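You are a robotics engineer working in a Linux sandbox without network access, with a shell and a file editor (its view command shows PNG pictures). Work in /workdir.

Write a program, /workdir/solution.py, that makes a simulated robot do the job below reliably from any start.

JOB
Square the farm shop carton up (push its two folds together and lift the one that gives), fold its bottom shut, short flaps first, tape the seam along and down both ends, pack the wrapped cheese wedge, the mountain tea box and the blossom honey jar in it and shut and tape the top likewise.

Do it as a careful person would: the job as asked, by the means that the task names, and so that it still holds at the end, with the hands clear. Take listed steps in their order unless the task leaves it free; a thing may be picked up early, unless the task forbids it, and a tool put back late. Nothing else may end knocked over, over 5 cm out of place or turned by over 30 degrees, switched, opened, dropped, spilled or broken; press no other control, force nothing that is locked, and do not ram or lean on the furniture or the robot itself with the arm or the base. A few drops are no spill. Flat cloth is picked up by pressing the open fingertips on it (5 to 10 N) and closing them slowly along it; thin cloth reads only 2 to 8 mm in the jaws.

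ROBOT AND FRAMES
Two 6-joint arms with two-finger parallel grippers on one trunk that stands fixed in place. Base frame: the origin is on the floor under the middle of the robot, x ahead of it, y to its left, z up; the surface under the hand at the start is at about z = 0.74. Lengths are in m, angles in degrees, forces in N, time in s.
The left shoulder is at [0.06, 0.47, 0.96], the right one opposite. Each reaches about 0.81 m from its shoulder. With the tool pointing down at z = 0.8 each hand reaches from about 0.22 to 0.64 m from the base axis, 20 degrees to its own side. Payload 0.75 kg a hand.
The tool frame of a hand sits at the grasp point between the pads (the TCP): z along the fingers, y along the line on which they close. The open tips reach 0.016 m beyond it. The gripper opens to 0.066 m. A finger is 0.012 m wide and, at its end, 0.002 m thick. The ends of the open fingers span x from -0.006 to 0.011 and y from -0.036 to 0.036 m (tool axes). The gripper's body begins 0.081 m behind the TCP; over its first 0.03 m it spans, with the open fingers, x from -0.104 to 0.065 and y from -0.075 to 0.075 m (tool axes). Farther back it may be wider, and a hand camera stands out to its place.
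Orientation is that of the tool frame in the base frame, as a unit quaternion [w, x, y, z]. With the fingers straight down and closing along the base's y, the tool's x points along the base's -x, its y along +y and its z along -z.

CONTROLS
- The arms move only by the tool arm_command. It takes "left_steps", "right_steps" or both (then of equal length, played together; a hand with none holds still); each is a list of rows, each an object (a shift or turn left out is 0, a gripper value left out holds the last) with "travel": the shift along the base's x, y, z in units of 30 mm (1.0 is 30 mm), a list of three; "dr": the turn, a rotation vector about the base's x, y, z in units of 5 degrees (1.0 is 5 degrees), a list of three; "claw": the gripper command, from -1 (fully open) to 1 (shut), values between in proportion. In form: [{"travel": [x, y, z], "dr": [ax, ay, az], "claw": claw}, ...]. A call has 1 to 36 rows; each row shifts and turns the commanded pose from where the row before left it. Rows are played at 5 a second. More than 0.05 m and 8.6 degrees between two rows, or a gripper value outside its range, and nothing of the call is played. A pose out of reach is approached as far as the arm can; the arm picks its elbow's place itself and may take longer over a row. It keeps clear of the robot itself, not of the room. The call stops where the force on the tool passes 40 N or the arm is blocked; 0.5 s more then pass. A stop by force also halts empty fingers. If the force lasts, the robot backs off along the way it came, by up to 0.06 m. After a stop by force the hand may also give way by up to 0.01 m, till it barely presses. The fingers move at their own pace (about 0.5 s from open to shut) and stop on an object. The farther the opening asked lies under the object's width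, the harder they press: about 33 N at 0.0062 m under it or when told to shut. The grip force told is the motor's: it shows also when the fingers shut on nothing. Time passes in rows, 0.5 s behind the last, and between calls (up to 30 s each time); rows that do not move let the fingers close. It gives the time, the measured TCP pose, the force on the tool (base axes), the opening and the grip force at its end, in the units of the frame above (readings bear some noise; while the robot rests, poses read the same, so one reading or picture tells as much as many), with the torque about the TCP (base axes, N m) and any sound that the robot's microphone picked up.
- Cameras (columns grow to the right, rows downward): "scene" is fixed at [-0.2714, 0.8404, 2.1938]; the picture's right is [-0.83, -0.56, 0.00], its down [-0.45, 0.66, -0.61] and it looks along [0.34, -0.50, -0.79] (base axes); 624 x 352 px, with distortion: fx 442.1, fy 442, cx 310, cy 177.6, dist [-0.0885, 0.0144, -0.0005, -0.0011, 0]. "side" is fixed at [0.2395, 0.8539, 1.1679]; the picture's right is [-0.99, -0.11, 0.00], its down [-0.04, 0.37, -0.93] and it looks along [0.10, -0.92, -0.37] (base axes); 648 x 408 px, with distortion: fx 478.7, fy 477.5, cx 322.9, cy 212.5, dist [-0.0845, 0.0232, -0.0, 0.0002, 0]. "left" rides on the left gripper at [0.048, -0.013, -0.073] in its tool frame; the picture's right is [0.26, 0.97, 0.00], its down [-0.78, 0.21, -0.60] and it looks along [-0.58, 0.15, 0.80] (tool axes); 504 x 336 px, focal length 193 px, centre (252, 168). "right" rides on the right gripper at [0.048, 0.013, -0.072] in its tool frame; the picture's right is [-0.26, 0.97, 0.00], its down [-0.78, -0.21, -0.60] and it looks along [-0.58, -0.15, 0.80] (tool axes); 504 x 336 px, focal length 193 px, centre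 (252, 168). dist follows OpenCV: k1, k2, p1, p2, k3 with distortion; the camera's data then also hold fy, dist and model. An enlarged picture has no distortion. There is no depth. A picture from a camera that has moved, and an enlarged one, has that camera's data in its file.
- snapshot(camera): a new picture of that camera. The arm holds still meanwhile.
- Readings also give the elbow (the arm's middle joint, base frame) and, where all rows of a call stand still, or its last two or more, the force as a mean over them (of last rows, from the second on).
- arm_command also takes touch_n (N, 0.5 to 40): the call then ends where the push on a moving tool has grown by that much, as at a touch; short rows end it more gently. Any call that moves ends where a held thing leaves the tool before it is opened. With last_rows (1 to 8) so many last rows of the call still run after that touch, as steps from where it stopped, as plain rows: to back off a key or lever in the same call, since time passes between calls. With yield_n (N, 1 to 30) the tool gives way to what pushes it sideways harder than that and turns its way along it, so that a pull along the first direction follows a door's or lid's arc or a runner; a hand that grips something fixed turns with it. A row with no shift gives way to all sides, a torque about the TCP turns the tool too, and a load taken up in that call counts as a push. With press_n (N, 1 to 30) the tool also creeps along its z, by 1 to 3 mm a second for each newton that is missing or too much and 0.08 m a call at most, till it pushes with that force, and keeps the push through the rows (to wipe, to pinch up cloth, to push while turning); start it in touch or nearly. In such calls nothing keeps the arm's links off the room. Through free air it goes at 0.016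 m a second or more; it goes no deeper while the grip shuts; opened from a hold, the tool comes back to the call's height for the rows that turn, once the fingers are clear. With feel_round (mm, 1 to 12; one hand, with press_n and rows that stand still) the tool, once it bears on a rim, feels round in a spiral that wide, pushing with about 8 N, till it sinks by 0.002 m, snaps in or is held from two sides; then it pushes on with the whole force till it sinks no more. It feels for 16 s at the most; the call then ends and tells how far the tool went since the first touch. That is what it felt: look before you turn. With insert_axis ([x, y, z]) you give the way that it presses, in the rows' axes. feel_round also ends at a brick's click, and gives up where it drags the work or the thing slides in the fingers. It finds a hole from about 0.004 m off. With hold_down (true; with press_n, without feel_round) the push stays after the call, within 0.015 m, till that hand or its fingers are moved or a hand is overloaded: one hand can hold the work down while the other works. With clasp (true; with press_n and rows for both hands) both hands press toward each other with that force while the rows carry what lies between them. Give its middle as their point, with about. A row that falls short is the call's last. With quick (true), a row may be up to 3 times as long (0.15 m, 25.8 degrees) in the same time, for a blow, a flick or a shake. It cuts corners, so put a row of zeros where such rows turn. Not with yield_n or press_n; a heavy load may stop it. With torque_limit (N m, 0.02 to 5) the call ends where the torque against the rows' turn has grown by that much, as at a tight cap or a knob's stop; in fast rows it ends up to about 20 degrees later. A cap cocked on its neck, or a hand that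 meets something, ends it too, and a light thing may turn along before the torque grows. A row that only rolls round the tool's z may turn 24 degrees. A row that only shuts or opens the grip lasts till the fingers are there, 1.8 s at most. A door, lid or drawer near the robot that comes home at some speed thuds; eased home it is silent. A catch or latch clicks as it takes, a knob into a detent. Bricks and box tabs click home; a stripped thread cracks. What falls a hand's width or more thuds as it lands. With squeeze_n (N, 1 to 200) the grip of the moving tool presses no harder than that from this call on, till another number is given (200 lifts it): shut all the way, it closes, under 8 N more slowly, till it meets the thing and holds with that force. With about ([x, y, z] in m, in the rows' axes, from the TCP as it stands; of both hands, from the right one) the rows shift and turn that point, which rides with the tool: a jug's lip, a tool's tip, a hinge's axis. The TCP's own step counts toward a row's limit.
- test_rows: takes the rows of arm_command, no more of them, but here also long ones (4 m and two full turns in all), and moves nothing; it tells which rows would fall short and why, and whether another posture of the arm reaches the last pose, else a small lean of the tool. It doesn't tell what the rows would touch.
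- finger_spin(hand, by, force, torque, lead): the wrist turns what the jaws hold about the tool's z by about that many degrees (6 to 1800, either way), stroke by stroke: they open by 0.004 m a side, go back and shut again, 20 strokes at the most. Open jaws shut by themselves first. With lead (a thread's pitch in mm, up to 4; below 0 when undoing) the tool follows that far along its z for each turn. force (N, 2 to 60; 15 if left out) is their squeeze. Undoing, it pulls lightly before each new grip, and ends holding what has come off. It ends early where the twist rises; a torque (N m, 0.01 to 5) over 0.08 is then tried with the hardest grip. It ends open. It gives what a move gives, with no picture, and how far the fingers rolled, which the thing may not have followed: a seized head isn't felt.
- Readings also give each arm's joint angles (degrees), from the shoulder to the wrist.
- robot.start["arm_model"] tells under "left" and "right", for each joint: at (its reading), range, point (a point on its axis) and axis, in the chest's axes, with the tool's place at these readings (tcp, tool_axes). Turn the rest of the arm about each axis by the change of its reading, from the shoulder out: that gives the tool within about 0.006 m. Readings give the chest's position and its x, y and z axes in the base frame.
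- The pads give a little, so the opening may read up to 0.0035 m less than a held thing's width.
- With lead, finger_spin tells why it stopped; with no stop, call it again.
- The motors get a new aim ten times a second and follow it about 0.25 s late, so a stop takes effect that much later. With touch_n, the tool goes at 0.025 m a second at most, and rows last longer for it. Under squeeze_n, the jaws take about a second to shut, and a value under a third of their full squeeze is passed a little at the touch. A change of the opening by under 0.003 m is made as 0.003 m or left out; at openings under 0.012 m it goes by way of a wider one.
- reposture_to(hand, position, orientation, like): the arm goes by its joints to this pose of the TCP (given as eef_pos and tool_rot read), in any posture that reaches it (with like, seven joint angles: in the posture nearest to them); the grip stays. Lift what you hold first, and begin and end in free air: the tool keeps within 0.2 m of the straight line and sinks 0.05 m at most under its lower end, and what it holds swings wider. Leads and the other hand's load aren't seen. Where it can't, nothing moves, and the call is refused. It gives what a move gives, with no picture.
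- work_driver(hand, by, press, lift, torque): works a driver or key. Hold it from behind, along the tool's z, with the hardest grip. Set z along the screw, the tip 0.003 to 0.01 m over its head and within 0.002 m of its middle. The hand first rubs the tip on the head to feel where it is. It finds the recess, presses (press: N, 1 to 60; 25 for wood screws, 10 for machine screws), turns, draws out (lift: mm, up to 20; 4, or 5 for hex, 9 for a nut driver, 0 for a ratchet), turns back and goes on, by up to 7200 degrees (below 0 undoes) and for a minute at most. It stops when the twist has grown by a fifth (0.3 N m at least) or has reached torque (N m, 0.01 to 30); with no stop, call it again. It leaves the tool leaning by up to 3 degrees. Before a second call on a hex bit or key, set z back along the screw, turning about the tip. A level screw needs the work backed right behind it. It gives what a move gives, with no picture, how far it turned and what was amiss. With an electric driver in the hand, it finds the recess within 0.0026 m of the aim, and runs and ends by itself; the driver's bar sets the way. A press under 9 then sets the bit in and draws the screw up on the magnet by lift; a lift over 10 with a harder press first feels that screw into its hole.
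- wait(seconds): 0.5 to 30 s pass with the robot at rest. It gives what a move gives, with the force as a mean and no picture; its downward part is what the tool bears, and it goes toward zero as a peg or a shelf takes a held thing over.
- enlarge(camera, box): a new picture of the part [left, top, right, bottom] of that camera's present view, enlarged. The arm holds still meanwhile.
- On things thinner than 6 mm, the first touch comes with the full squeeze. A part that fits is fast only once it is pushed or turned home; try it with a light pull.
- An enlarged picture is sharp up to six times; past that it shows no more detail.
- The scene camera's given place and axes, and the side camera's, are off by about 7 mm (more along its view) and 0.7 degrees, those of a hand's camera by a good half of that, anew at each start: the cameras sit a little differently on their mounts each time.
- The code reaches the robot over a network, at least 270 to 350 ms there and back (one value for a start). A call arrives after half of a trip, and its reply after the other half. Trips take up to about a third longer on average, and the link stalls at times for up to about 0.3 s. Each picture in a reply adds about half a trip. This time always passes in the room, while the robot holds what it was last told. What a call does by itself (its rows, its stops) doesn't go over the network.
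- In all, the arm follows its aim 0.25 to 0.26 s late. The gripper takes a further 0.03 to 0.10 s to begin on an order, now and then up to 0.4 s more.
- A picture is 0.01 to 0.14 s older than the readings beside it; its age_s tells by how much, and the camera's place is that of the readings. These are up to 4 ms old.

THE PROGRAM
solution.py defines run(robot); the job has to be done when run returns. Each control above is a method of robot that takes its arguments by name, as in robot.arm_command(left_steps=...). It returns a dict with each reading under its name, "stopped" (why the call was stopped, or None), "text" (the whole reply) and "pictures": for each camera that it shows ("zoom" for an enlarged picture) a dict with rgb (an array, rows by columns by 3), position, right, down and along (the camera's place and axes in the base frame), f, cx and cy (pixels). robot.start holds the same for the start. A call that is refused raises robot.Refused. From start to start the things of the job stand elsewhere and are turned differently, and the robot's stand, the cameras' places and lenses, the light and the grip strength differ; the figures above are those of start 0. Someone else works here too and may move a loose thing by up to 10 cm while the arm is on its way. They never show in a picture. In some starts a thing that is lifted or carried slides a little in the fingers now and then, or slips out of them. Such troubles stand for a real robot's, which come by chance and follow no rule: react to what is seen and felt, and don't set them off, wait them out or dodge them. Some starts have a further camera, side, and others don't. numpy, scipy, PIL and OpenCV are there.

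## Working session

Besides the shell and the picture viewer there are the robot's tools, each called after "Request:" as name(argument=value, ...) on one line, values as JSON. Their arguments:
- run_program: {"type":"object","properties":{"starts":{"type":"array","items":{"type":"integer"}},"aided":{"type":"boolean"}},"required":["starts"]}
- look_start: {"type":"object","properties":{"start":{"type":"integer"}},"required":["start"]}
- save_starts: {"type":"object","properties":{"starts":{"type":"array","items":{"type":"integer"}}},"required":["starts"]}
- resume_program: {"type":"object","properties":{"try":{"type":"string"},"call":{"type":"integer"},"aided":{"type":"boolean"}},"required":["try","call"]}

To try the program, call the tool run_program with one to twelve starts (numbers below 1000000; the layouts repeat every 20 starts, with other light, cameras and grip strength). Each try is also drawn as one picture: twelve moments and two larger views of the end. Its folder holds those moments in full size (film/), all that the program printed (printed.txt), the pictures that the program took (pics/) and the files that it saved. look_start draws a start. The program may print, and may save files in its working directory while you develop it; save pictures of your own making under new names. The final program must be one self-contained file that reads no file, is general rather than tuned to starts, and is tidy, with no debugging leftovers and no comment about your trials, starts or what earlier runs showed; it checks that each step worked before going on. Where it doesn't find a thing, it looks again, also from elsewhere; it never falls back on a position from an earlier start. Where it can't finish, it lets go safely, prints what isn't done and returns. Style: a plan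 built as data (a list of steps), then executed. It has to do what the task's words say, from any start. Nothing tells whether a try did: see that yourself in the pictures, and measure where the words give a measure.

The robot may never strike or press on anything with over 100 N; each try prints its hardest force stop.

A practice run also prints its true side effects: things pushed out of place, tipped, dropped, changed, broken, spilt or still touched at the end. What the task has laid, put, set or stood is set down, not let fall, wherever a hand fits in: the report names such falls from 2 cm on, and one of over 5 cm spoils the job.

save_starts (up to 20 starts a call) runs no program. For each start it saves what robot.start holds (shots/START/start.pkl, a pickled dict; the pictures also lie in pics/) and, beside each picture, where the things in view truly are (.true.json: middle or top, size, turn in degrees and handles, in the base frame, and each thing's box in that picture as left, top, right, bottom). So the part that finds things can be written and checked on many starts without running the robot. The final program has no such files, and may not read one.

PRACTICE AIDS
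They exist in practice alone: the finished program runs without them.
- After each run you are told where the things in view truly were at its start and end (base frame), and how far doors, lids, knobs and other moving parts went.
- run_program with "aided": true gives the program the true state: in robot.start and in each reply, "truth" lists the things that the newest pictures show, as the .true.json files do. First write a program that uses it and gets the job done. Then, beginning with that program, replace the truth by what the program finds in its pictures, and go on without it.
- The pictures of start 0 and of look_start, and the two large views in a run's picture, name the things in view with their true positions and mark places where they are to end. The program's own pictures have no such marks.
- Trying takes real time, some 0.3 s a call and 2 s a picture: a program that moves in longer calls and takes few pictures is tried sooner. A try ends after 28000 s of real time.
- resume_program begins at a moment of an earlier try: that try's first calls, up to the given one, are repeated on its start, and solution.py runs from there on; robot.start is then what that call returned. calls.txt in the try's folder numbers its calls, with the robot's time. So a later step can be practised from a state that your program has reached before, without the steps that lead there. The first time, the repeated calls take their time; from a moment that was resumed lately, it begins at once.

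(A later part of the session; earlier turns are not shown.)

```bash
cd /workdir; ls; ls src x
```

```text
build.py
cal1.py
cal2.py
clr.py
dev.py
dry.py
grid.py
kp.py
lst.py
lst2.py
mk.py
mos.py
pics
plot.py
reach.py
runs
shots
solution.py
src
start0
v
x
src:
a_geom.py
b_arms.py
z_dev.py

x:
e1.py
e10.py
e11.py
e12.py
e13.py
e14.py
e15.py
e16.py
e17.py
e18.py
e19.py
e2.py
e20.py
e21.py
e22.py
e23.py
e24.py
e25.py
e26.py
e27.py
e28.py
e29.py
e3.py
e30.py
e31.py
e32.py
e33.py
e34.py
e35.py
e4.py
e5.py
e6.py
e7.py
e8.py
e9.py
kin.py
lib.py
mot.py
```

```bash
cd /workdir/src; cat a_geom.py; cat b_arms.py
```

```text
"""Squares, tapes, packs and closes the farm shop carton with a two-armed robot.

The robot calibrates its arms on the flat carton, finds every thing by fitting a model's outline
to the pictures of its hand cameras, and works through PLAN, checking each step as it goes.
Lengths are in metres, angles in degrees, forces in newtons.
"""
import itertools
from dataclasses import dataclass, field, replace

import cv2
import numpy as np
from scipy.ndimage import map_coordinates
from scipy.optimize import least_squares
from scipy.spatial.transform import Rotation


class Failed(Exception):
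    """A step could not be done, or its check showed that it had not worked."""


# ---------------------------------------------------------------------------------------------
# Geometry
# ---------------------------------------------------------------------------------------------

X, Y, Z = np.eye(3)
DOWN = np.diag([-1.0, 1.0, -1.0])       # fingers straight down, closing along y
TABLE = 0.74
SIDES = {"left": 1, "right": -1}


def vec(*values):
    return np.array(values, float)


def sin(angle):
    return np.sin(np.radians(angle))


def cos(angle):
    return np.cos(np.radians(angle))


def norm(v):
    return float(np.linalg.norm(v))


def wrap(angle, period=360):
    return (angle + period / 2) % period - period / 2


def heading(v):
    return float(np.degrees(np.arctan2(v[1], v[0])))


def rx(angle):
    c, s = cos(angle), sin(angle)
    return np.array([[1, 0, 0], [0, c, -s], [0, s, c]])


def ry(angle):
    c, s = cos(angle), sin(angle)
    return np.array([[c, 0, s], [0, 1, 0], [-s, 0, c]])


def rz(angle):
    c, s = cos(angle), sin(angle)
    return np.array([[c, -s, 0], [s, c, 0], [0, 0, 1]])


def turn(rotation_vector):
    return cv2.Rodrigues(np.radians(np.asarray(rotation_vector, float)))[0]


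def turn_of(matrix):
    return np.degrees(Rotation.from_matrix(matrix).as_rotvec())


def leaning(toward, tilt, yaw):
    """A hand turned by yaw whose fingers lean from the vertical by tilt, toward a heading."""
    return turn(tilt * vec(sin(toward), -cos(toward), 0)) @ rz(yaw) @ DOWN


def block(xs, ys, zs):
    return np.array(list(itertools.product(xs, ys, zs)), float)


def drum(x, y, radius, zs, corners=24):
    angles = np.arange(corners) * 360 / corners
    return np.array([[x + radius * cos(a), y + radius * sin(a), z] for z in zs for a in angles])


@dataclass(frozen=True)
class Pose:
    """A pose of a tool; as a waypoint it may also set the opening and a force to push with."""
    p: np.ndarray
    R: np.ndarray
    opening: float = None
    push: np.ndarray = field(default_factory=lambda: np.zeros(3))

    def __add__(self, shift):
        return replace(self, p=self.p + shift)

    def but(self, **changes):
        return replace(self, **changes)

    def place(self, points):
        return np.asarray(points) @ self.R.T + self.p


# ---------------------------------------------------------------------------------------------
# The arms' kinematics and the shape of a hand
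# ---------------------------------------------------------------------------------------------

SHOULDER = {"left": vec(0.06, 0.47, 0.96), "right": vec(0.06, -0.47, 0.96)}
JOINT_SIGN = {"left": vec(-1, 1, 1, -1, 1, -1), "right": np.ones(6)}
UPPER_ARM, FOREARM, HAND = vec(0.0596, 0, 0.3), 0.3, 0.1997
EASY_RANGE = vec((-120, 120), (-60, 66), (28, 165), (-160, 160), (13, 112), (-168, 168))
WIDE = 0.066
TIP = vec(0.0025, 0, 0.016)             # midway between the two fingertips
HAND_POINTS = np.concatenate([
    block([-0.003, 0.008], [-0.035, 0.035], [0.016]),                   # fingertips
    block([-0.012, 0.016], [-0.044, 0.044], [-0.006]),
    block([-0.024, 0.024], [-0.059, 0, 0.059], [-0.04]),                # knuckles
    block([-0.03, 0.03], [-0.076, -0.038, 0, 0.038, 0.076], [-0.078]),  # rail
    block([-0.115, -0.07], [-0.022, 0.022], [-0.1, -0.143]),            # camera bracket
    block([-0.035, 0.035], [-0.035, 0.035], [-0.14, -0.2])])            # wrist


def chain(side, q):
    """The tool's pose, and a point on each joint's axis with that axis, for joint angles q."""
    base = rz(q[0])
    upper = base @ ry(q[1])
    fore = upper @ ry(q[2] - 90)
    rolled = fore @ rx(q[3])
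    hand = rolled @ ry(q[4])
    shoulder = SHOULDER[side]
    elbow = shoulder + upper @ UPPER_ARM
    wrist = elbow + fore[:, 0] * FOREARM
    pose = Pose(wrist + hand[:, 0] * HAND, hand @ rx(q[5]) @ ry(90))
    points = np.array([shoulder, shoulder, elbow, wrist, wrist, wrist])
    return pose, points, np.array([Z, base[:, 1], base[:, 1], fore[:, 0], rolled[:, 1], hand[:, 0]])


def forward(side, q):
    return chain(side, q)[0]


def inverse(side, pose):
    """The joint angles for a pose, with the elbow up and the wrist bent down; None if too far."""
    w = pose.p - pose.R[:, 2] * HAND - SHOULDER[side]
    out, upper = np.hypot(w[0], w[1]), norm(UPPER_ARM)
    spread = (upper ** 2 + w @ w - FOREARM ** 2) / (2 * upper * norm(w))
    if spread > 1:
        return None
    slant = np.degrees(np.arctan2(out, w[2]) - np.arccos(spread))
    q1, q2 = heading(w), slant - heading(UPPER_ARM[[2, 0]])
    pitch = heading([out - upper * sin(slant), upper * cos(slant) - w[2]])
    m = (rz(q1) @ ry(pitch)).T @ pose.R @ ry(-90)
    q5 = np.degrees(np.arccos(np.clip(m[0, 0], -1, 1)))
    return vec(q1, q2, pitch + 90 - q2, heading([-m[2, 0], m[1, 0]]), q5, heading([m[0, 2], m[0, 1]]))


def reachable(side, *poses):
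    """Whether the arm takes these poses with room to spare in every joint."""
    joints = [inverse(side, pose) for pose in poses]
    return all(q is not None and (q > EASY_RANGE[:, 0]).all() and (q < EASY_RANGE[:, 1]).all()
               for q in joints)


def tips_at(point, R, spot=TIP, **more):
    """The pose that puts a spot of the hand, by default between the fingertips, on a point."""
    return Pose(np.asarray(point, float) - R @ spot, R, **more)


def lowest(pose):
    return pose.place(HAND_POINTS)[:, 2].min()


# ---------------------------------------------------------------------------------------------
# Moving the arms
# ---------------------------------------------------------------------------------------------

JOINT_PLAY = vec(0.16, 0.56, 0.48, 0.19, 0.24, 0.18)    # degrees by which a joint trails its order
JOINT_SAG = vec(0, 0.09, 0.07, 0.5, 0.4, 1.0)           # degrees per N m of the arm's own weight
JOINT_GIVE = vec(0.45, 0.2, 0.2, 0.6, 0.55, 0.8)        # degrees per N m of a load or a push
ROWS_PER_CALL = 36


def joint_torques(side, q, forces):
    """The torque on each joint from (point, force, number of joints that carry it) entries."""
    _, points, axes = chain(side, q)
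    torques = np.zeros(6)
    for point, force, carried_by in forces:
        torques[:carried_by] += (axes * np.cross(point - points, force)).sum(1)[:carried_by]
    return torques


def own_weight(side, q):
    pose, (shoulder, _, elbow, wrist, _, _), _ = chain(side, q)
    masses = [(0.3 * shoulder + 0.7 * elbow, 0.8, 2), (0.65 * elbow + 0.35 * wrist, 0.32, 3),
              (0.2 * elbow + 0.8 * wrist, 0.41, 4), (pose.place([0, 0, -0.16]), 0.12, 5),
              (pose.place([-0.02, 0, -0.09]), 0.6, 6)]
    return joint_torques(side, q, [(at, -9.81 * mass * Z, n) for at, mass, n in masses])


class Arm:
    """One arm: turns true poses into orders, allowing for its joints' offsets, play and give."""

    def __init__(self, side, start):
        self.side = side
        self.offsets = np.zeros(6)      # true joint angles less their readings
        self.mount = np.zeros(6)        # the camera's turn (degrees) and shift (mm) on its mount
        self.load = (0.0, TIP)          # mass in the hand, and where it acts
        self.contact = TIP              # where pushes act
        self.take_reading(start)
        self.restart()
        self.order = forward(side, self.joints - JOINT_SAG * own_weight(side, self.joints))
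        picture, tool = start["pictures"][side], forward(side, self.joints)
        axes = np.array([picture[key] for key in ("right", "down", "along")]).T
        self.camera = Pose(tool.R.T @ (picture["position"] - tool.p), tool.R.T @ axes)

    def take_reading(self, reply):
        side = self.side
        w, x, y, z = reply[side + "_tool_rot"]
        self.read = Pose(vec(*reply[side + "_eef_pos"]), Rotation.from_quat([x, y, z, w]).as_matrix())
        self.joints = np.delete(vec(*reply[side + "_joint angles"]), 2) * JOINT_SIGN[side]
        self.opening = reply[side + "_grip_width"]

    def restart(self):
        """After a stop the robot takes the pose that it has reached as its order."""
        self.order, self.aim = self.read, self.pose
        self.drag, self.trim = np.zeros(6), np.zeros(6)

    @property
    def pose(self):
        return forward(self.side, self.joints + self.offsets)

    @property
    def lag(self):
        """How far the tool is from where it was sent."""
        return self.pose.p - self.aim.p

    def correct(self, share):
        error = np.r_[self.lag, turn_of(self.pose.R @ self.aim.R.T)]
        if norm(error[:3]) < 0.04:
            self.trim -= share * error

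    def row_to(self, target):
        """The row that takes the tool to a nearby true pose."""
        side = self.side
        before, q = inverse(side, self.aim), inverse(side, target)
        if q is None:
            raise Failed(f"a pose is out of the {side} arm's reach")
        if before is not None:
            self.drag = np.clip(self.drag + wrap(q - before) / 0.3, -1, 1)
        mass, middle = self.load
        effort = joint_torques(side, q, [(target.place(self.contact), target.push, 6),
                                         (target.place(middle), 9.81 * mass * Z, 6)])
        wanted = forward(side, q - self.offsets + JOINT_PLAY * self.drag
                         - JOINT_SAG * own_weight(side, q) + JOINT_GIVE * effort)
        shift = wanted.p + self.trim[:3] - self.order.p
        spin = turn_of(turn(self.trim[3:]) @ wanted.R @ self.order.R.T)
        shift *= min(1, 0.049 / (norm(shift) + 1e-9))
        spin *= min(1, 8.5 / (norm(spin) + 1e-9))
        self.order, self.aim = Pose(self.order.p + shift, turn(spin) @ self.order.R), target
        row = {"travel": (shift / 0.03).tolist(), "dr": (spin / 5).tolist()}
        if target.opening is not None:
            row["claw"] = claw(target.opening)
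        return row


def claw(opening):
    return float(np.clip(1 - 2 * opening / WIDE, -1, 1))


def between(a, b, share):
    return Pose(a.p + (b.p - a.p) * share, turn(turn_of(b.R @ a.R.T) * share) @ a.R, b.opening,
                a.push + (b.push - a.push) * share)


class Rig:
    """Both arms and the robot's controls."""

    def __init__(self, robot):
        self.robot = robot
        self.arms = {side: Arm(side, robot.start) for side in SIDES}
        self.heard = ""

    def __getitem__(self, side):
        return self.arms[side]

    def send(self, control, **arguments):
        """Calls a control; returns whether it ran to its end."""
        try:
            reply = getattr(self.robot, control)(**arguments)
        except self.robot.Refused as refusal:
            raise Failed(f"the robot refused a call: {refusal}")
        for arm in self.arms.values():
            arm.take_reading(reply)
        remarks = reply["text"].rpartition("chest axes")[2]
        self.heard += remarks.partition("heard")[2]
        return not reply["stopped"] and "short" not in remarks

    def move(self, *ways, step=0.03, swing=7, rest=0, free=0.5, must=True):
        """Moves in straight lines through waypoints, each a dict of poses by side.

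        step and swing limit each row, and rest adds rows that stand still. free is the share of
        the remaining error that later moves make up for: 0 where a hand touches something.
        Returns whether the move ran to its end; with must, a stop is a failure.
        """
        last = {side: self[side].aim for way in ways for side in way}
        rows = []
        for way in ways:
            count = max(1, *(int(np.ceil(max(norm(pose.p - last[side].p) / step,
                                             norm(turn_of(pose.R @ last[side].R.T)) / swing) - 1e-6))
                             for side, pose in way.items()))
            rows += [{side: between(last[side], way.get(side, last[side]), k / count) for side in last}
                     for k in range(1, count + 1)]
            last.update(way)
        if any(inverse(side, pose) is None for row in rows for side, pose in row.items()):
            raise Failed("a move leads out of the arms' reach")
        rows += [last] * rest
        for first in range(0, len(rows), ROWS_PER_CALL):
            steps = {side + "_steps": [self[side].row_to(row[side])
                                       for row in rows[first:first + ROWS_PER_CALL]] for side in last}
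            if not self.send("arm_command", **steps):
                for side in last:
                    self[side].restart()
                if must:
                    raise Failed("an arm was stopped on its way")
                return False
        for side in last:
            self[side].correct(free)
        return True

    def travel(self, targets, above=0.0, free=0.5):
        """Swings by the joints to far poses, with the hands no lower than at either end of the way.

        Each hand first rises to the height `above`, and comes down from there at the end.
        """
        starts = {side: self[side].aim for side in targets}
        high = [{side: pose + Z * max(0, above - lowest(pose)) for side, pose in end.items()}
                for end in (starts, targets)]
        ends = {side: [inverse(side, end[side]) for end in high] for side in targets}
        if any(q is None for pair in ends.values() for q in pair):
            raise Failed("a pose is out of the arms' reach")
        count = int(max(np.abs(b - a).max() for a, b in ends.values()) / 5) + 1
        ways = [{side: pose.but(opening=None, push=np.zeros(3)) for side, pose in high[0].items()}]
        for k in range(1, count + 1):
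            ways.append({})
            for side, (a, b) in ends.items():
                pose = forward(side, a + (b - a) * k / count)
                floor = min(lowest(end[side]) for end in high)
                ways[-1][side] = pose.but(opening=targets[side].opening) + Z * max(0, floor - lowest(pose))
        self.move(*ways, targets, step=0.04, swing=8, rest=2, free=free)

    def grip(self, side, opening, squeeze=200):
        """Sets the opening, waits for the fingers and returns the opening that they reached."""
        rows = [{"claw": claw(opening)}] + [{}] * (2 if opening else 6)
        self.send("arm_command", **{side + "_steps": rows}, squeeze_n=squeeze)
        return self[side].opening

    def wait(self, seconds):
        self.send("wait", seconds=seconds)

    def look(self, side):
        return View(self[side], self.robot.snapshot(camera=side)["pictures"][side])
```

```bash
cd /workdir/src; cat z_dev.py; cat ../build.py 2>/dev/null || cat build.py
```

```text
# ======== development hook ========
import pickle, time, traceback
np.set_printoptions(precision=3, suppress=True, linewidth=200)
LOG = open('log.txt', 'w')
def say(*a): print(*a, file=LOG, flush=True)
class Spy:
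    def __init__(s, rb, n):
        s.rb = rb; s.n = n; s.start = rb.start; s.Refused = rb.Refused; s.truth = {}; s.fresh = {}; s.last = rb.start; s.note(rb.start)
    def note(s, r):
        s.fresh = {t['name'].replace('farm shop carton ', ''): t for t in r.get('truth') or []}; s.truth.update(s.fresh)
    def __getattr__(s, k):
        def f(**kw):
            r = getattr(s.rb, k)(**kw); s.n += 1; s.last = r
            if k in ('snapshot', 'enlarge'): s.note(r)
            t = r.get('text', '').rpartition('chest axes')[2].partition(']]')[2].strip().replace('\n', ' ')
            if r.get('stopped') or (t and k == 'arm_command'): say('   c%d TEXT' % s.n, r.get('stopped'), t[:260])
            return r
        return f
SPY = None; VIEWS = []; TAG = ['']; VERBOSE = globals().get('VERBOSE', True)
_move = Rig.move
def _logged_move(self, *ways, **k):
    try: return _move(self, *ways, **k)
    finally:
        if VERBOSE:
            for side in {s for w in ways for s in w}:
                a = self[side]; say(' c%d' % SPY.n, side[0], a.pose.p, 'e', (a.lag * 1000).round(1), turn_of(a.pose.R @ a.aim.R.T).round(1), 'F', np.round(SPY.last.get(side + '_wrist_force', 0)).astype(int), 'w', a.opening, 'q', a.joints.round().astype(int))
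Rig.move = _logged_move
_look = Rig.look
def _logged_look(self, side):
    v = _look(self, side); pic = SPY.last['pictures'][side]; a = self[side]
    rec = dict(n=SPY.n, tag=TAG[0], side=side, pic={k: x for k, x in pic.items() if k != 'rgb'}, png=cv2.imencode('.png', pic['rgb'])[1].tobytes(), truth=SPY.fresh, camera=(a.camera.p, a.camera.R), offsets=a.offsets.copy(), mount=a.mount.copy(), opening=a.opening)
    with open('views.pkl', 'ab') as f: pickle.dump(rec, f)
    return v
Rig.look = _logged_look
"""python3 build.py [final] [extra files...] [@RUN:STEP]"""
import sys,glob,pickle
args=sys.argv[1:]
src=''.join(open(f).read() for f in sorted(glob.glob('src/[a-e]_*.py'))).rstrip()+'\n'
if 'final' not in args:
    for a in args:
        if a[0]=='@':
            r,k=a[1:].split(':'); d=glob.glob(f'runs/{r}*')[0]; h=pickle.load(open(d+'/state.pkl','rb')); k=int(k)
            src+='RESUME=%r\n'%((k,)+h[k],); print('resume',d.split('/')[1],'call',h[k][0])
        elif '=' in a: src+=a+'\n'
    src+=open('src/z_dev.py').read()
    for a in args:
        if a.endswith('.py'): src+='\n'+open(a).read()
open('solution.py','w').write(src)
```

```bash
cd /workdir/x; cat lib.py; echo -------; cat mot.py
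```

```text
A=np.array
tip=lambda p,R,o=(0,0,0.016):(A(p)-R@A(o),R)
def dirv(az,tilt):
    a,t=np.radians(az),np.radians(tilt); return A([np.cos(a)*np.sin(t),np.sin(a)*np.sin(t),-np.cos(t)])
def carry(b,h,p,yaw,q,yaw2,z,zs=0.88):
    R=Rz(yaw)@DOWN; R2=Rz(yaw2)@DOWN
    b.go(**{h:[([*p,zs],R,0.066),([*p,z+0.04],R)]},hold=2); b.go(**{h:([*p,z],R)},v=0.012,hold=1); b.grip(h,0.0,squeeze_n=15); b.grip(h,0.0)
    b.go(**{h:[([*p,zs],R),([*q,zs],R2),([*q,z+0.02],R2)]}); b.go(**{h:([*q,z+0.001],R2)},v=0.008); b.grip(h,0.066,squeeze_n=200); b.go(**{h:([*q,zs],R2)})
def ang(b,n='right wall'): return b.T[n]['now']
def cpos(b): return A(b.T['farm shop carton']['centre'])
from scipy.optimize import least_squares
ROLLER=A([0.142,-0.052,0])
def gunpose(b,R0):
    g=b.T['red tape gun']; c=A(g['centre']); hv=A(g['handles'][0])-c
    def f(w):
        R=rv(w)@R0; a=np.radians(g['yaw'])
        return [*((R@[-0.0934,-0.017,0]-hv)/0.0007),(np.degrees(np.arccos(np.clip(R[2,2],-1,1)))-g['tilt'])/0.4,(R[0,0]*np.sin(a)-R[1,0]*np.cos(a))/0.008,*(w/50)]
    return c,rv(least_squares(f,np.zeros(3)).x)@R0
def inhand(b,h='right'):
    b.tr(b.rb.snapshot(camera=h)); p,R=b.pose(h)
    if not hasattr(b.rb.rb,'enlarge') or b.rb.rb.Refused is ValueError: b.mem['r']=b.mem['G']@(ROLLER-[-0.045,-0.0175,-0.01]); return
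    c,G=gunpose(b,R@b.mem['G']); b.mem['G']=R.T@G; b.mem['r']=R.T@(c+G@ROLLER-p)
    b.say('   gun c%d'%b.rb.n,'roller',c+G@ROLLER,'grip',G.T@(p-c),'rel',logR(b.mem['G']@b.mem['G0'].T).round(0),'M',b.r[h+'_moment'],'w',b.r[h+'_grip_width'],[k for k in b.T if 'tape' in k and 'gun' not in k])
    return c,G
def gunR(t,psi):
    t=unit(t); n=A([0,0,1.]); a=np.radians(psi); X=-(np.cos(a)*t+np.sin(a)*n); Z=np.cross(n,t); return np.c_[X,np.cross(Z,X),Z]
def gunat(b,p,t,psi):
    R=gunR(t,psi)@b.mem['G'].T; return A(p)-R@b.mem['r'],R
def cfit(b):
    T={}
    for cam in('scene','side','left','right'):
        r=b.rb.snapshot(camera=cam); b.tr(r); T.update({t['name'].replace('farm shop carton ',''):t for t in r.get('truth') or []})
        if sum(k.endswith(('flap','wall')) for k in T)>=7 and any(k.endswith('wall') for k in T): break
    if not T: return b.mem.get('dry')
    th=[180-t['now'] if k=='back wall' else t['now'] for k,t in T.items() if k.endswith('wall')][0]; a=np.radians(th)
    e=A([-np.cos(a),np.sin(a),0]); m=A([np.sin(a),np.cos(a),0]); Y=A([0,1,0]); X=A([1,0,0])
    W={'front':-.075*e-.0015*Y,'back':.075*e+.0015*Y,'left':.11*X+.0015*m,'right':-.11*X-.0015*m}; P=[];Q=[]
    for k,t in T.items():
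        w=k.split()
        if w[0] not in W: continue
        if w[1]=='wall': P.append(W[w[0]]); Q.append(t['centre'])
        else: P.append(W[w[0]]+A([0,0,(.051 if w[0] in('front','back') else .047)*(1 if w[1]=='top' else -1)])); Q.append(t['pivot'])
    P=A(P);Q=A(Q); R=Ro.align_vectors(Q-Q.mean(0),P-P.mean(0))[0].as_matrix(); c=Q.mean(0)-R@P.mean(0)
    b.say('  CARTON c%d'%b.rb.n,c,'X',R[:,0].round(2),'Z',R[:,2].round(2),'th',th,' '.join('%s=%.0f'%(''.join(w[0] for w in n.split()),t['now']) for n,t in sorted(T.items()) if n.endswith('flap') and abs(t['now'])>0.6))
    return c,R,th
def touchpt(R,n):
    d=float(R[:,0]@n); return A([0.0025+0.0055*np.clip(d/0.1,-1,1),0,0.016])
def clasp_pose(c,R,pt,a,half,cl,pref):
    n=-R@A(a,float); y=R@A(cl,float); z=unit(A(pref,float)-y*(y@pref)); Rt=frame(z,y=y)
    return tip(c+R@(A(pt)+A(a,float)*half),Rt,touchpt(Rt,n))
def wall(b,cams=('side','scene','right','left')):
    for cam in cams:
        r=b.rb.snapshot(camera=cam); b.tr(r); T={t['name'].replace('farm shop carton ',''):t for t in r.get('truth') or []}
        v=[180-t['now'] if k=='back wall' else t['now'] for k,t in T.items() if k.endswith('wall') and 'now' in t]
        if v: b.say('  wall c%d'%b.rb.n,v,T.get('farm shop carton',{}).get('centre'),T.get('farm shop carton',{}).get('tilt')); return v[0]
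    return 0
def clasp_both(c,R,half,tilt,off=(0,0,0)):
    out={}
    for h,s in(('left',1),('right',-1)):
        X,Y,Z=R.T; t=np.radians(tilt); z=-s*X*np.cos(t)+Z*np.sin(t); Rt=frame(z,y=np.cross(-s*X,-Z))
        out[h]=tip(c+s*X*half+R@A(off),Rt,touchpt(Rt,-s*X))
    return out
def both(b,L,**k): return b.go(left=[w['left'] for w in L],right=[w['right'] for w in L],**k)
def lean(az,tilt,yaw): 
    a=np.radians(az); return rv(tilt*A([np.sin(a),-np.cos(a),0]))@Rz(yaw)@DOWN
def cframe(c,R):
    u=R[:,0]*np.sign(R[0,0]); u=unit([u[0],u[1],0]); return np.c_[u,np.cross([0,0,1],u),[0,0,1]]
def long_way(c,F,zh):
    X,Y,Z=F.T; wl=0.04
    def at(beta,r,rr,tl,tr,dl=0,dr=0,ax=0,dz=0):
        s,k=np.sin(np.radians(beta)),np.cos(np.radians(beta)); o=A([c[0],c[1],zh+dz])
        RL=F@Rx(-tl)@Ry(-ax)@Rz(180)@DOWN; RR=F@Rx(tr)@Rz(90)@DOWN
        return {'left':tip(o+X*dl+Y*(0.075-r*s+0.003*k)+Z*(r*k+0.003*s),RL,(0.0025,-wl/2,0.016)),'right':tip(o+X*dr-Y*(0.075-rr*s+0.003*k)+Z*(rr*k+0.003*s),RR,(0.0025,0,0.016))}
    return at
def flaps(b,tag=''):
    T={}
    for cam in('side','scene','left','right'):
        r=b.rb.snapshot(camera=cam); b.tr(r); T.update({t['name'].replace('farm shop carton ',''):t for t in r.get('truth') or []})
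        if sum(k.endswith(b.mem.get('end','bottom')+' flap') for k in T)==4: break
    b.say('  flaps c%d'%b.rb.n,tag,' '.join('%s=%.1f'%(''.join(w[0] for w in n.split()),t['now']) for n,t in sorted(T.items()) if n.endswith(('flap','right wall')) and abs(t['now'])>0.6))
def dryrun(b): return b.rb.rb.Refused is ValueError
def takegun(b):
    b.go(right=([0.33,-0.5,0.95],DOWN,0.066)); b.tr(b.rb.snapshot(camera='right'))
    g=b.T['red tape gun']; G=Rz(g['yaw']); c=A(g['centre'])
    p=c+G@[-0.045,-0.0175,0]; p[2]=0.759; R=G@Rz(180)@DOWN
    b.go(right=[(p+[0,0,0.15],Rz(-90)@DOWN),(p+[0,0,0.1],R),(p+[0,0,0.04],R)],hold=2)
    b.go(right=(p,R),v=0.01,hold=1); b.grip('right',0.0,squeeze_n=200)
    b.mem['G']=b.mem['G0']=R.T@G; b.load['right']=(0.4,A([0.04,0,0.05]))
    b.go(right=[(p+[0,0,0.05],R),(p+[0.04,0,0.15],R),(p+[0.08,0,0.25],R)],v=0.015,hold=2,free='')
    if dryrun(b): b.mem['G']=Ry(-39)@b.mem['G0']
    inhand(b)
def tapes(b): b.say('   things',{k:(v.get('centre'),v.get('size')) for k,v in b.T.items() if 'tape' in k and 'gun' not in k})
def jline(b,h,*poses,step=5):
    q=b.aim[h]; out=[]
    for P in poses:
        q1=ik(h,A(P[0],float),P[1],q); n=int(np.ceil(np.abs(q1-q).max()/step))
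        out+=[fk(h,q+(q1-q)*k/n) for k in range(1,n+1)]; q=q1
    return out
-------
np.set_printoptions(precision=3,suppress=True,linewidth=170)
OFFS={10:{'right':[-1.03,0.13,0.16,4.26,-1.82,1.83],'left':[-0.51,0.06,0.13,2.01,0.2,-0.15]}}
def unit(v): v=np.array(v,float); return v/np.linalg.norm(v)
def frame(z,y=None,x=None):
    z=unit(z)
    if y is not None: x=unit(np.cross(y,z))
    else: x=unit(np.array(x,float)-z*np.dot(x,z))
    return np.c_[x,np.cross(z,x),z]
def claw(w): return float(np.clip(1-2*w/0.066,-1,1))
FRIC=np.array([0.16,0.56,0.48,0.19,0.24,0.18]); SAG=np.array([0,0.09,0.07,0.5,0.4,1.0])
def grav(h,q,load=None):
    p,R,O,A=fk(h,q,True); e=O[2];w=O[3]
    ms=[(0.8,O[0]+(e-O[0])*0.7,2),(0.32,e+(w-e)*0.35,3),(0.41,e+(w-e)*0.8,4),(0.12,w+R[:,2]*0.04,5),(0.6,w+R[:,2]*0.11-R[:,0]*0.02,6)]
    if load is not None: ms.append((load[0],p+R@load[1],6))
    return np.array([sum(A[j]@np.cross(c-O[j],[0,0,-9.81*m]) for m,c,k in ms if k>j) for j in range(6)])
COMP=np.array([0.45,0.2,0.2,0.6,0.55,0.8])
def jt(h,q,F,r):
    p,R,O,A=fk(h,q,True); return np.einsum('ij,ij->i',A,np.cross(p+R@r-O,F))
class Count:
    def __init__(s,rb,n): s.rb=rb; s.n=n; s.start=rb.start; s.Refused=rb.Refused; s.hook=None
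    def __getattr__(s,k):
        def f(**kw):
            if s.hook: s.hook()
            s.n+=1; return getattr(s.rb,k)(**kw)
        return f
RES=None; BB=[]
class Bot:
    def keep(s):
        s.hist[s.rb.n]=dict(cmd=dict(s.cmd),aim=dict(s.aim),lean=dict(s.lean),T=dict(s.T),mem=dict(s.mem),f=dict(s.f),at=dict(s.at),load=dict(s.load)); pickle.dump(s.hist,open('state.pkl','wb'))
    def __init__(s,robot,off):
        s.rb=robot; s.r=robot.start; s.off={h:np.array(v,float) for h,v in off.items()}
        s.cmd={h:s.read(h) for h in SH}; s.log=open('log.txt','w'); s.n=0; s.T={}; s.tr(s.r)
        s.aim={h:s.q(h)+s.off[h] for h in SH}; s.lean={h:np.zeros(6) for h in SH}; s.load={h:None for h in SH}; s.verbose=True; s.f={h:np.zeros(3) for h in SH}; s.at={h:np.array([0,0,0.016]) for h in SH}
        for h in SH: s.cmd[h]=fk(h,s.q(h)-SAG*grav(h,s.q(h)))
    def tr(s,r):
        for t in r.get('truth') or []: s.T[t['name'].replace('farm shop carton ','')]=t
    def say(s,*a): print(*a,file=s.log,flush=True)
    def read(s,h): return np.array(s.r[h+'_eef_pos']),q2R(s.r[h+'_tool_rot'])
    def q(s,h):
        q=joints(s.r,h); k=ik(h,*s.read(h),q); return k if k is not None and np.abs(k-q).max()<0.3 else q
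    def pose(s,h): return fk(h,s.q(h)+s.off[h])
    def goal(s,h): return fk(h,s.aim[h])
    def F(s,h): return np.array(s.r[h+'_wrist_force'])
    def go(s,left=None,right=None,v=0.03,w=7,hold=0,free='lr',**kw):
        P={h:(p if isinstance(p,list) else [p]) for h,p in (('left',left),('right',right)) if p is not None}
        n=max(len(p) for p in P.values()); rows={h:[] for h in P}; cur={h:s.goal(h) for h in P}; c={h:(s.cmd[h],s.aim[h],s.lean[h]) for h in P}; cs={h:[] for h in P}
        for i in range(n):
            W={h:P[h][min(i,len(P[h])-1)] for h in P}
            m=max(1,*[int(np.ceil(max(np.linalg.norm(W[h][0]-cur[h][0])/v,np.linalg.norm(logR(W[h][1]@cur[h][1].T))/w)-1e-6)) for h in P])
            for h in P:
                p0,R0=cur[h]; p1,R1=np.array(W[h][0],float),W[h][1]; d=logR(R1@R0.T); f0=s.f[h]; s.f[h]=np.array(W[h][3],float) if len(W[h])>3 else np.zeros(3)
                for k in range(1,m+1):
                    cm,q0,ln=c[h]
                    q=ik(h,p0+(p1-p0)*k/m,rv(d*k/m)@R0,q0)
                    if q is None: raise RuntimeError(f'{h} out of reach {p1}')
                    if (q<LIM[:,0]).any() or (q>LIM[:,1]).any(): s.say('LIMIT',h,q)
                    ln=np.clip(ln+(q-q0)/0.3,-1,1)
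                    tau=jt(h,q,f0+(s.f[h]-f0)*k/m,s.at[h])+(jt(h,q,[0,0,9.81*s.load[h][0]],s.load[h][1]) if s.load[h] else 0)
                    pr,Rr=fk(h,q-s.off[h]+FRIC*ln-SAG*grav(h,q)+COMP*tau); dp=pr-cm[0]; dr=logR(Rr@cm[1].T)
                    dp*=min(1,0.049/(np.linalg.norm(dp)+1e-9)); dr*=min(1,8.5/(np.linalg.norm(dr)+1e-9))
                    row={'travel':list(dp/0.03),'dr':list(dr/5)}
                    if len(W[h])>2 and W[h][2] is not None and k==1: row['claw']=claw(W[h][2])
                    rows[h].append(row); c[h]=((cm[0]+dp,rv(dr)@cm[1]),q,ln); cs[h].append(c[h])
                cur[h]=(p1,R1)
        for h in P: rows[h]+=[{}]*hold; cs[h]+=[cs[h][-1]]*hold
        N=len(rows[h])
        for i in range(0,N,36):
            s.r=s.rb.arm_command(**{h+'_steps':rows[h][i:i+36] for h in P},**kw); s.tr(s.r)
            for h in P: s.cmd[h],s.aim[h],s.lean[h]=(s.read(h),s.q(h)+s.off[h],np.zeros(6)) if s.r['stopped'] else cs[h][min(i+35,N-1)]
            if 'reach' in s.r.get('text','') or 'short' in s.r.get('text',''): s.say('TEXT',s.r['text'][:300].replace('\n',' '))
            if 'heard' in s.r.get('text',''): s.say('   HEARD',s.r['text'].split('heard')[-1][:60].strip())
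            if s.r['stopped']: s.say('STOP',s.r['stopped'][:90]); break
        for h in P:
            p,R=s.pose(h); e=p-cur[h][0]; er=logR(R@cur[h][1].T)
            if s.verbose: s.say(' c%d'%s.rb.n,h[0],p,'e',(e*1000).round(1),er.round(1),'F',s.F(h).round(0),'w',s.r[h+'_grip_width'],'q',s.q(h).round(0).astype(int))
            if h[0] in free and not s.r['stopped'] and np.linalg.norm(e)<0.04: s.cmd[h]=(s.cmd[h][0]+0.5*e,rv(0.5*er)@s.cmd[h][1])
        return s.r['stopped']
    def grip(s,h,wd,**kw):
        s.r=s.rb.arm_command(**{h+'_steps':[{'claw':claw(wd)},{},{}]},**kw); s.tr(s.r); s.say(' grip',h,s.r[h+'_grip_width'],s.r[h+'_finger_force'],s.r['stopped'])
    def view(s,tag,c=None,r=0.25,cams=('scene','side')):
        for cam in cams:
            pic=s.P0[cam] if cam in ('scene','side') else None
            if c is None or pic is None: rr=s.rb.snapshot(camera=cam); im=rr['pictures'][cam]
            else:
                X=np.array([pic['right'],pic['down'],pic['along']])@(np.array(c)-pic['position']); u,v=pic['f']*X[:2]/X[2]+[pic['cx'],pic['cy']]; d=pic['f']*r/X[2]; H,W=pic['rgb'].shape[:2]
                rr=s.rb.enlarge(camera=cam,box=[int(max(u-d,0)),int(max(v-d*0.6,0)),int(min(u+d,W)),int(min(v+d*0.6,H))]); im=rr['pictures']['zoom']
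            s.tr(rr); cv2.imwrite('v%02d_%s_%s.png'%(s.n,tag,cam),im['rgb'][:,:,::-1])
        s.n+=1; s.state(tag)
    def state(s,tag):
        T=s.T; c=T.get('farm shop carton',{})
        s.say('#',tag,'c%d'%s.rb.n,c.get('centre'),c.get('yaw'),c.get('tilt'),' '.join('%s=%.0f'%(''.join(w[0] for w in n.split()),t['now']) for n,t in sorted(T.items()) if abs(t.get('now',0))>0.6 and n not in('back wall','left wall')))
def boot(robot,st):
    import os
    b=Bot(Count(robot,0),OFFS[st]); b.P0=CAMS[st]; b.hist={}; b.mem={}; b.rb.hook=b.keep; BB.append(b)
    if RES:
        n,d=pickle.loads(RES); b.rb.n=n; b.__dict__.update(d); b.tr(robot.start)
    return b
CAMS={}
```

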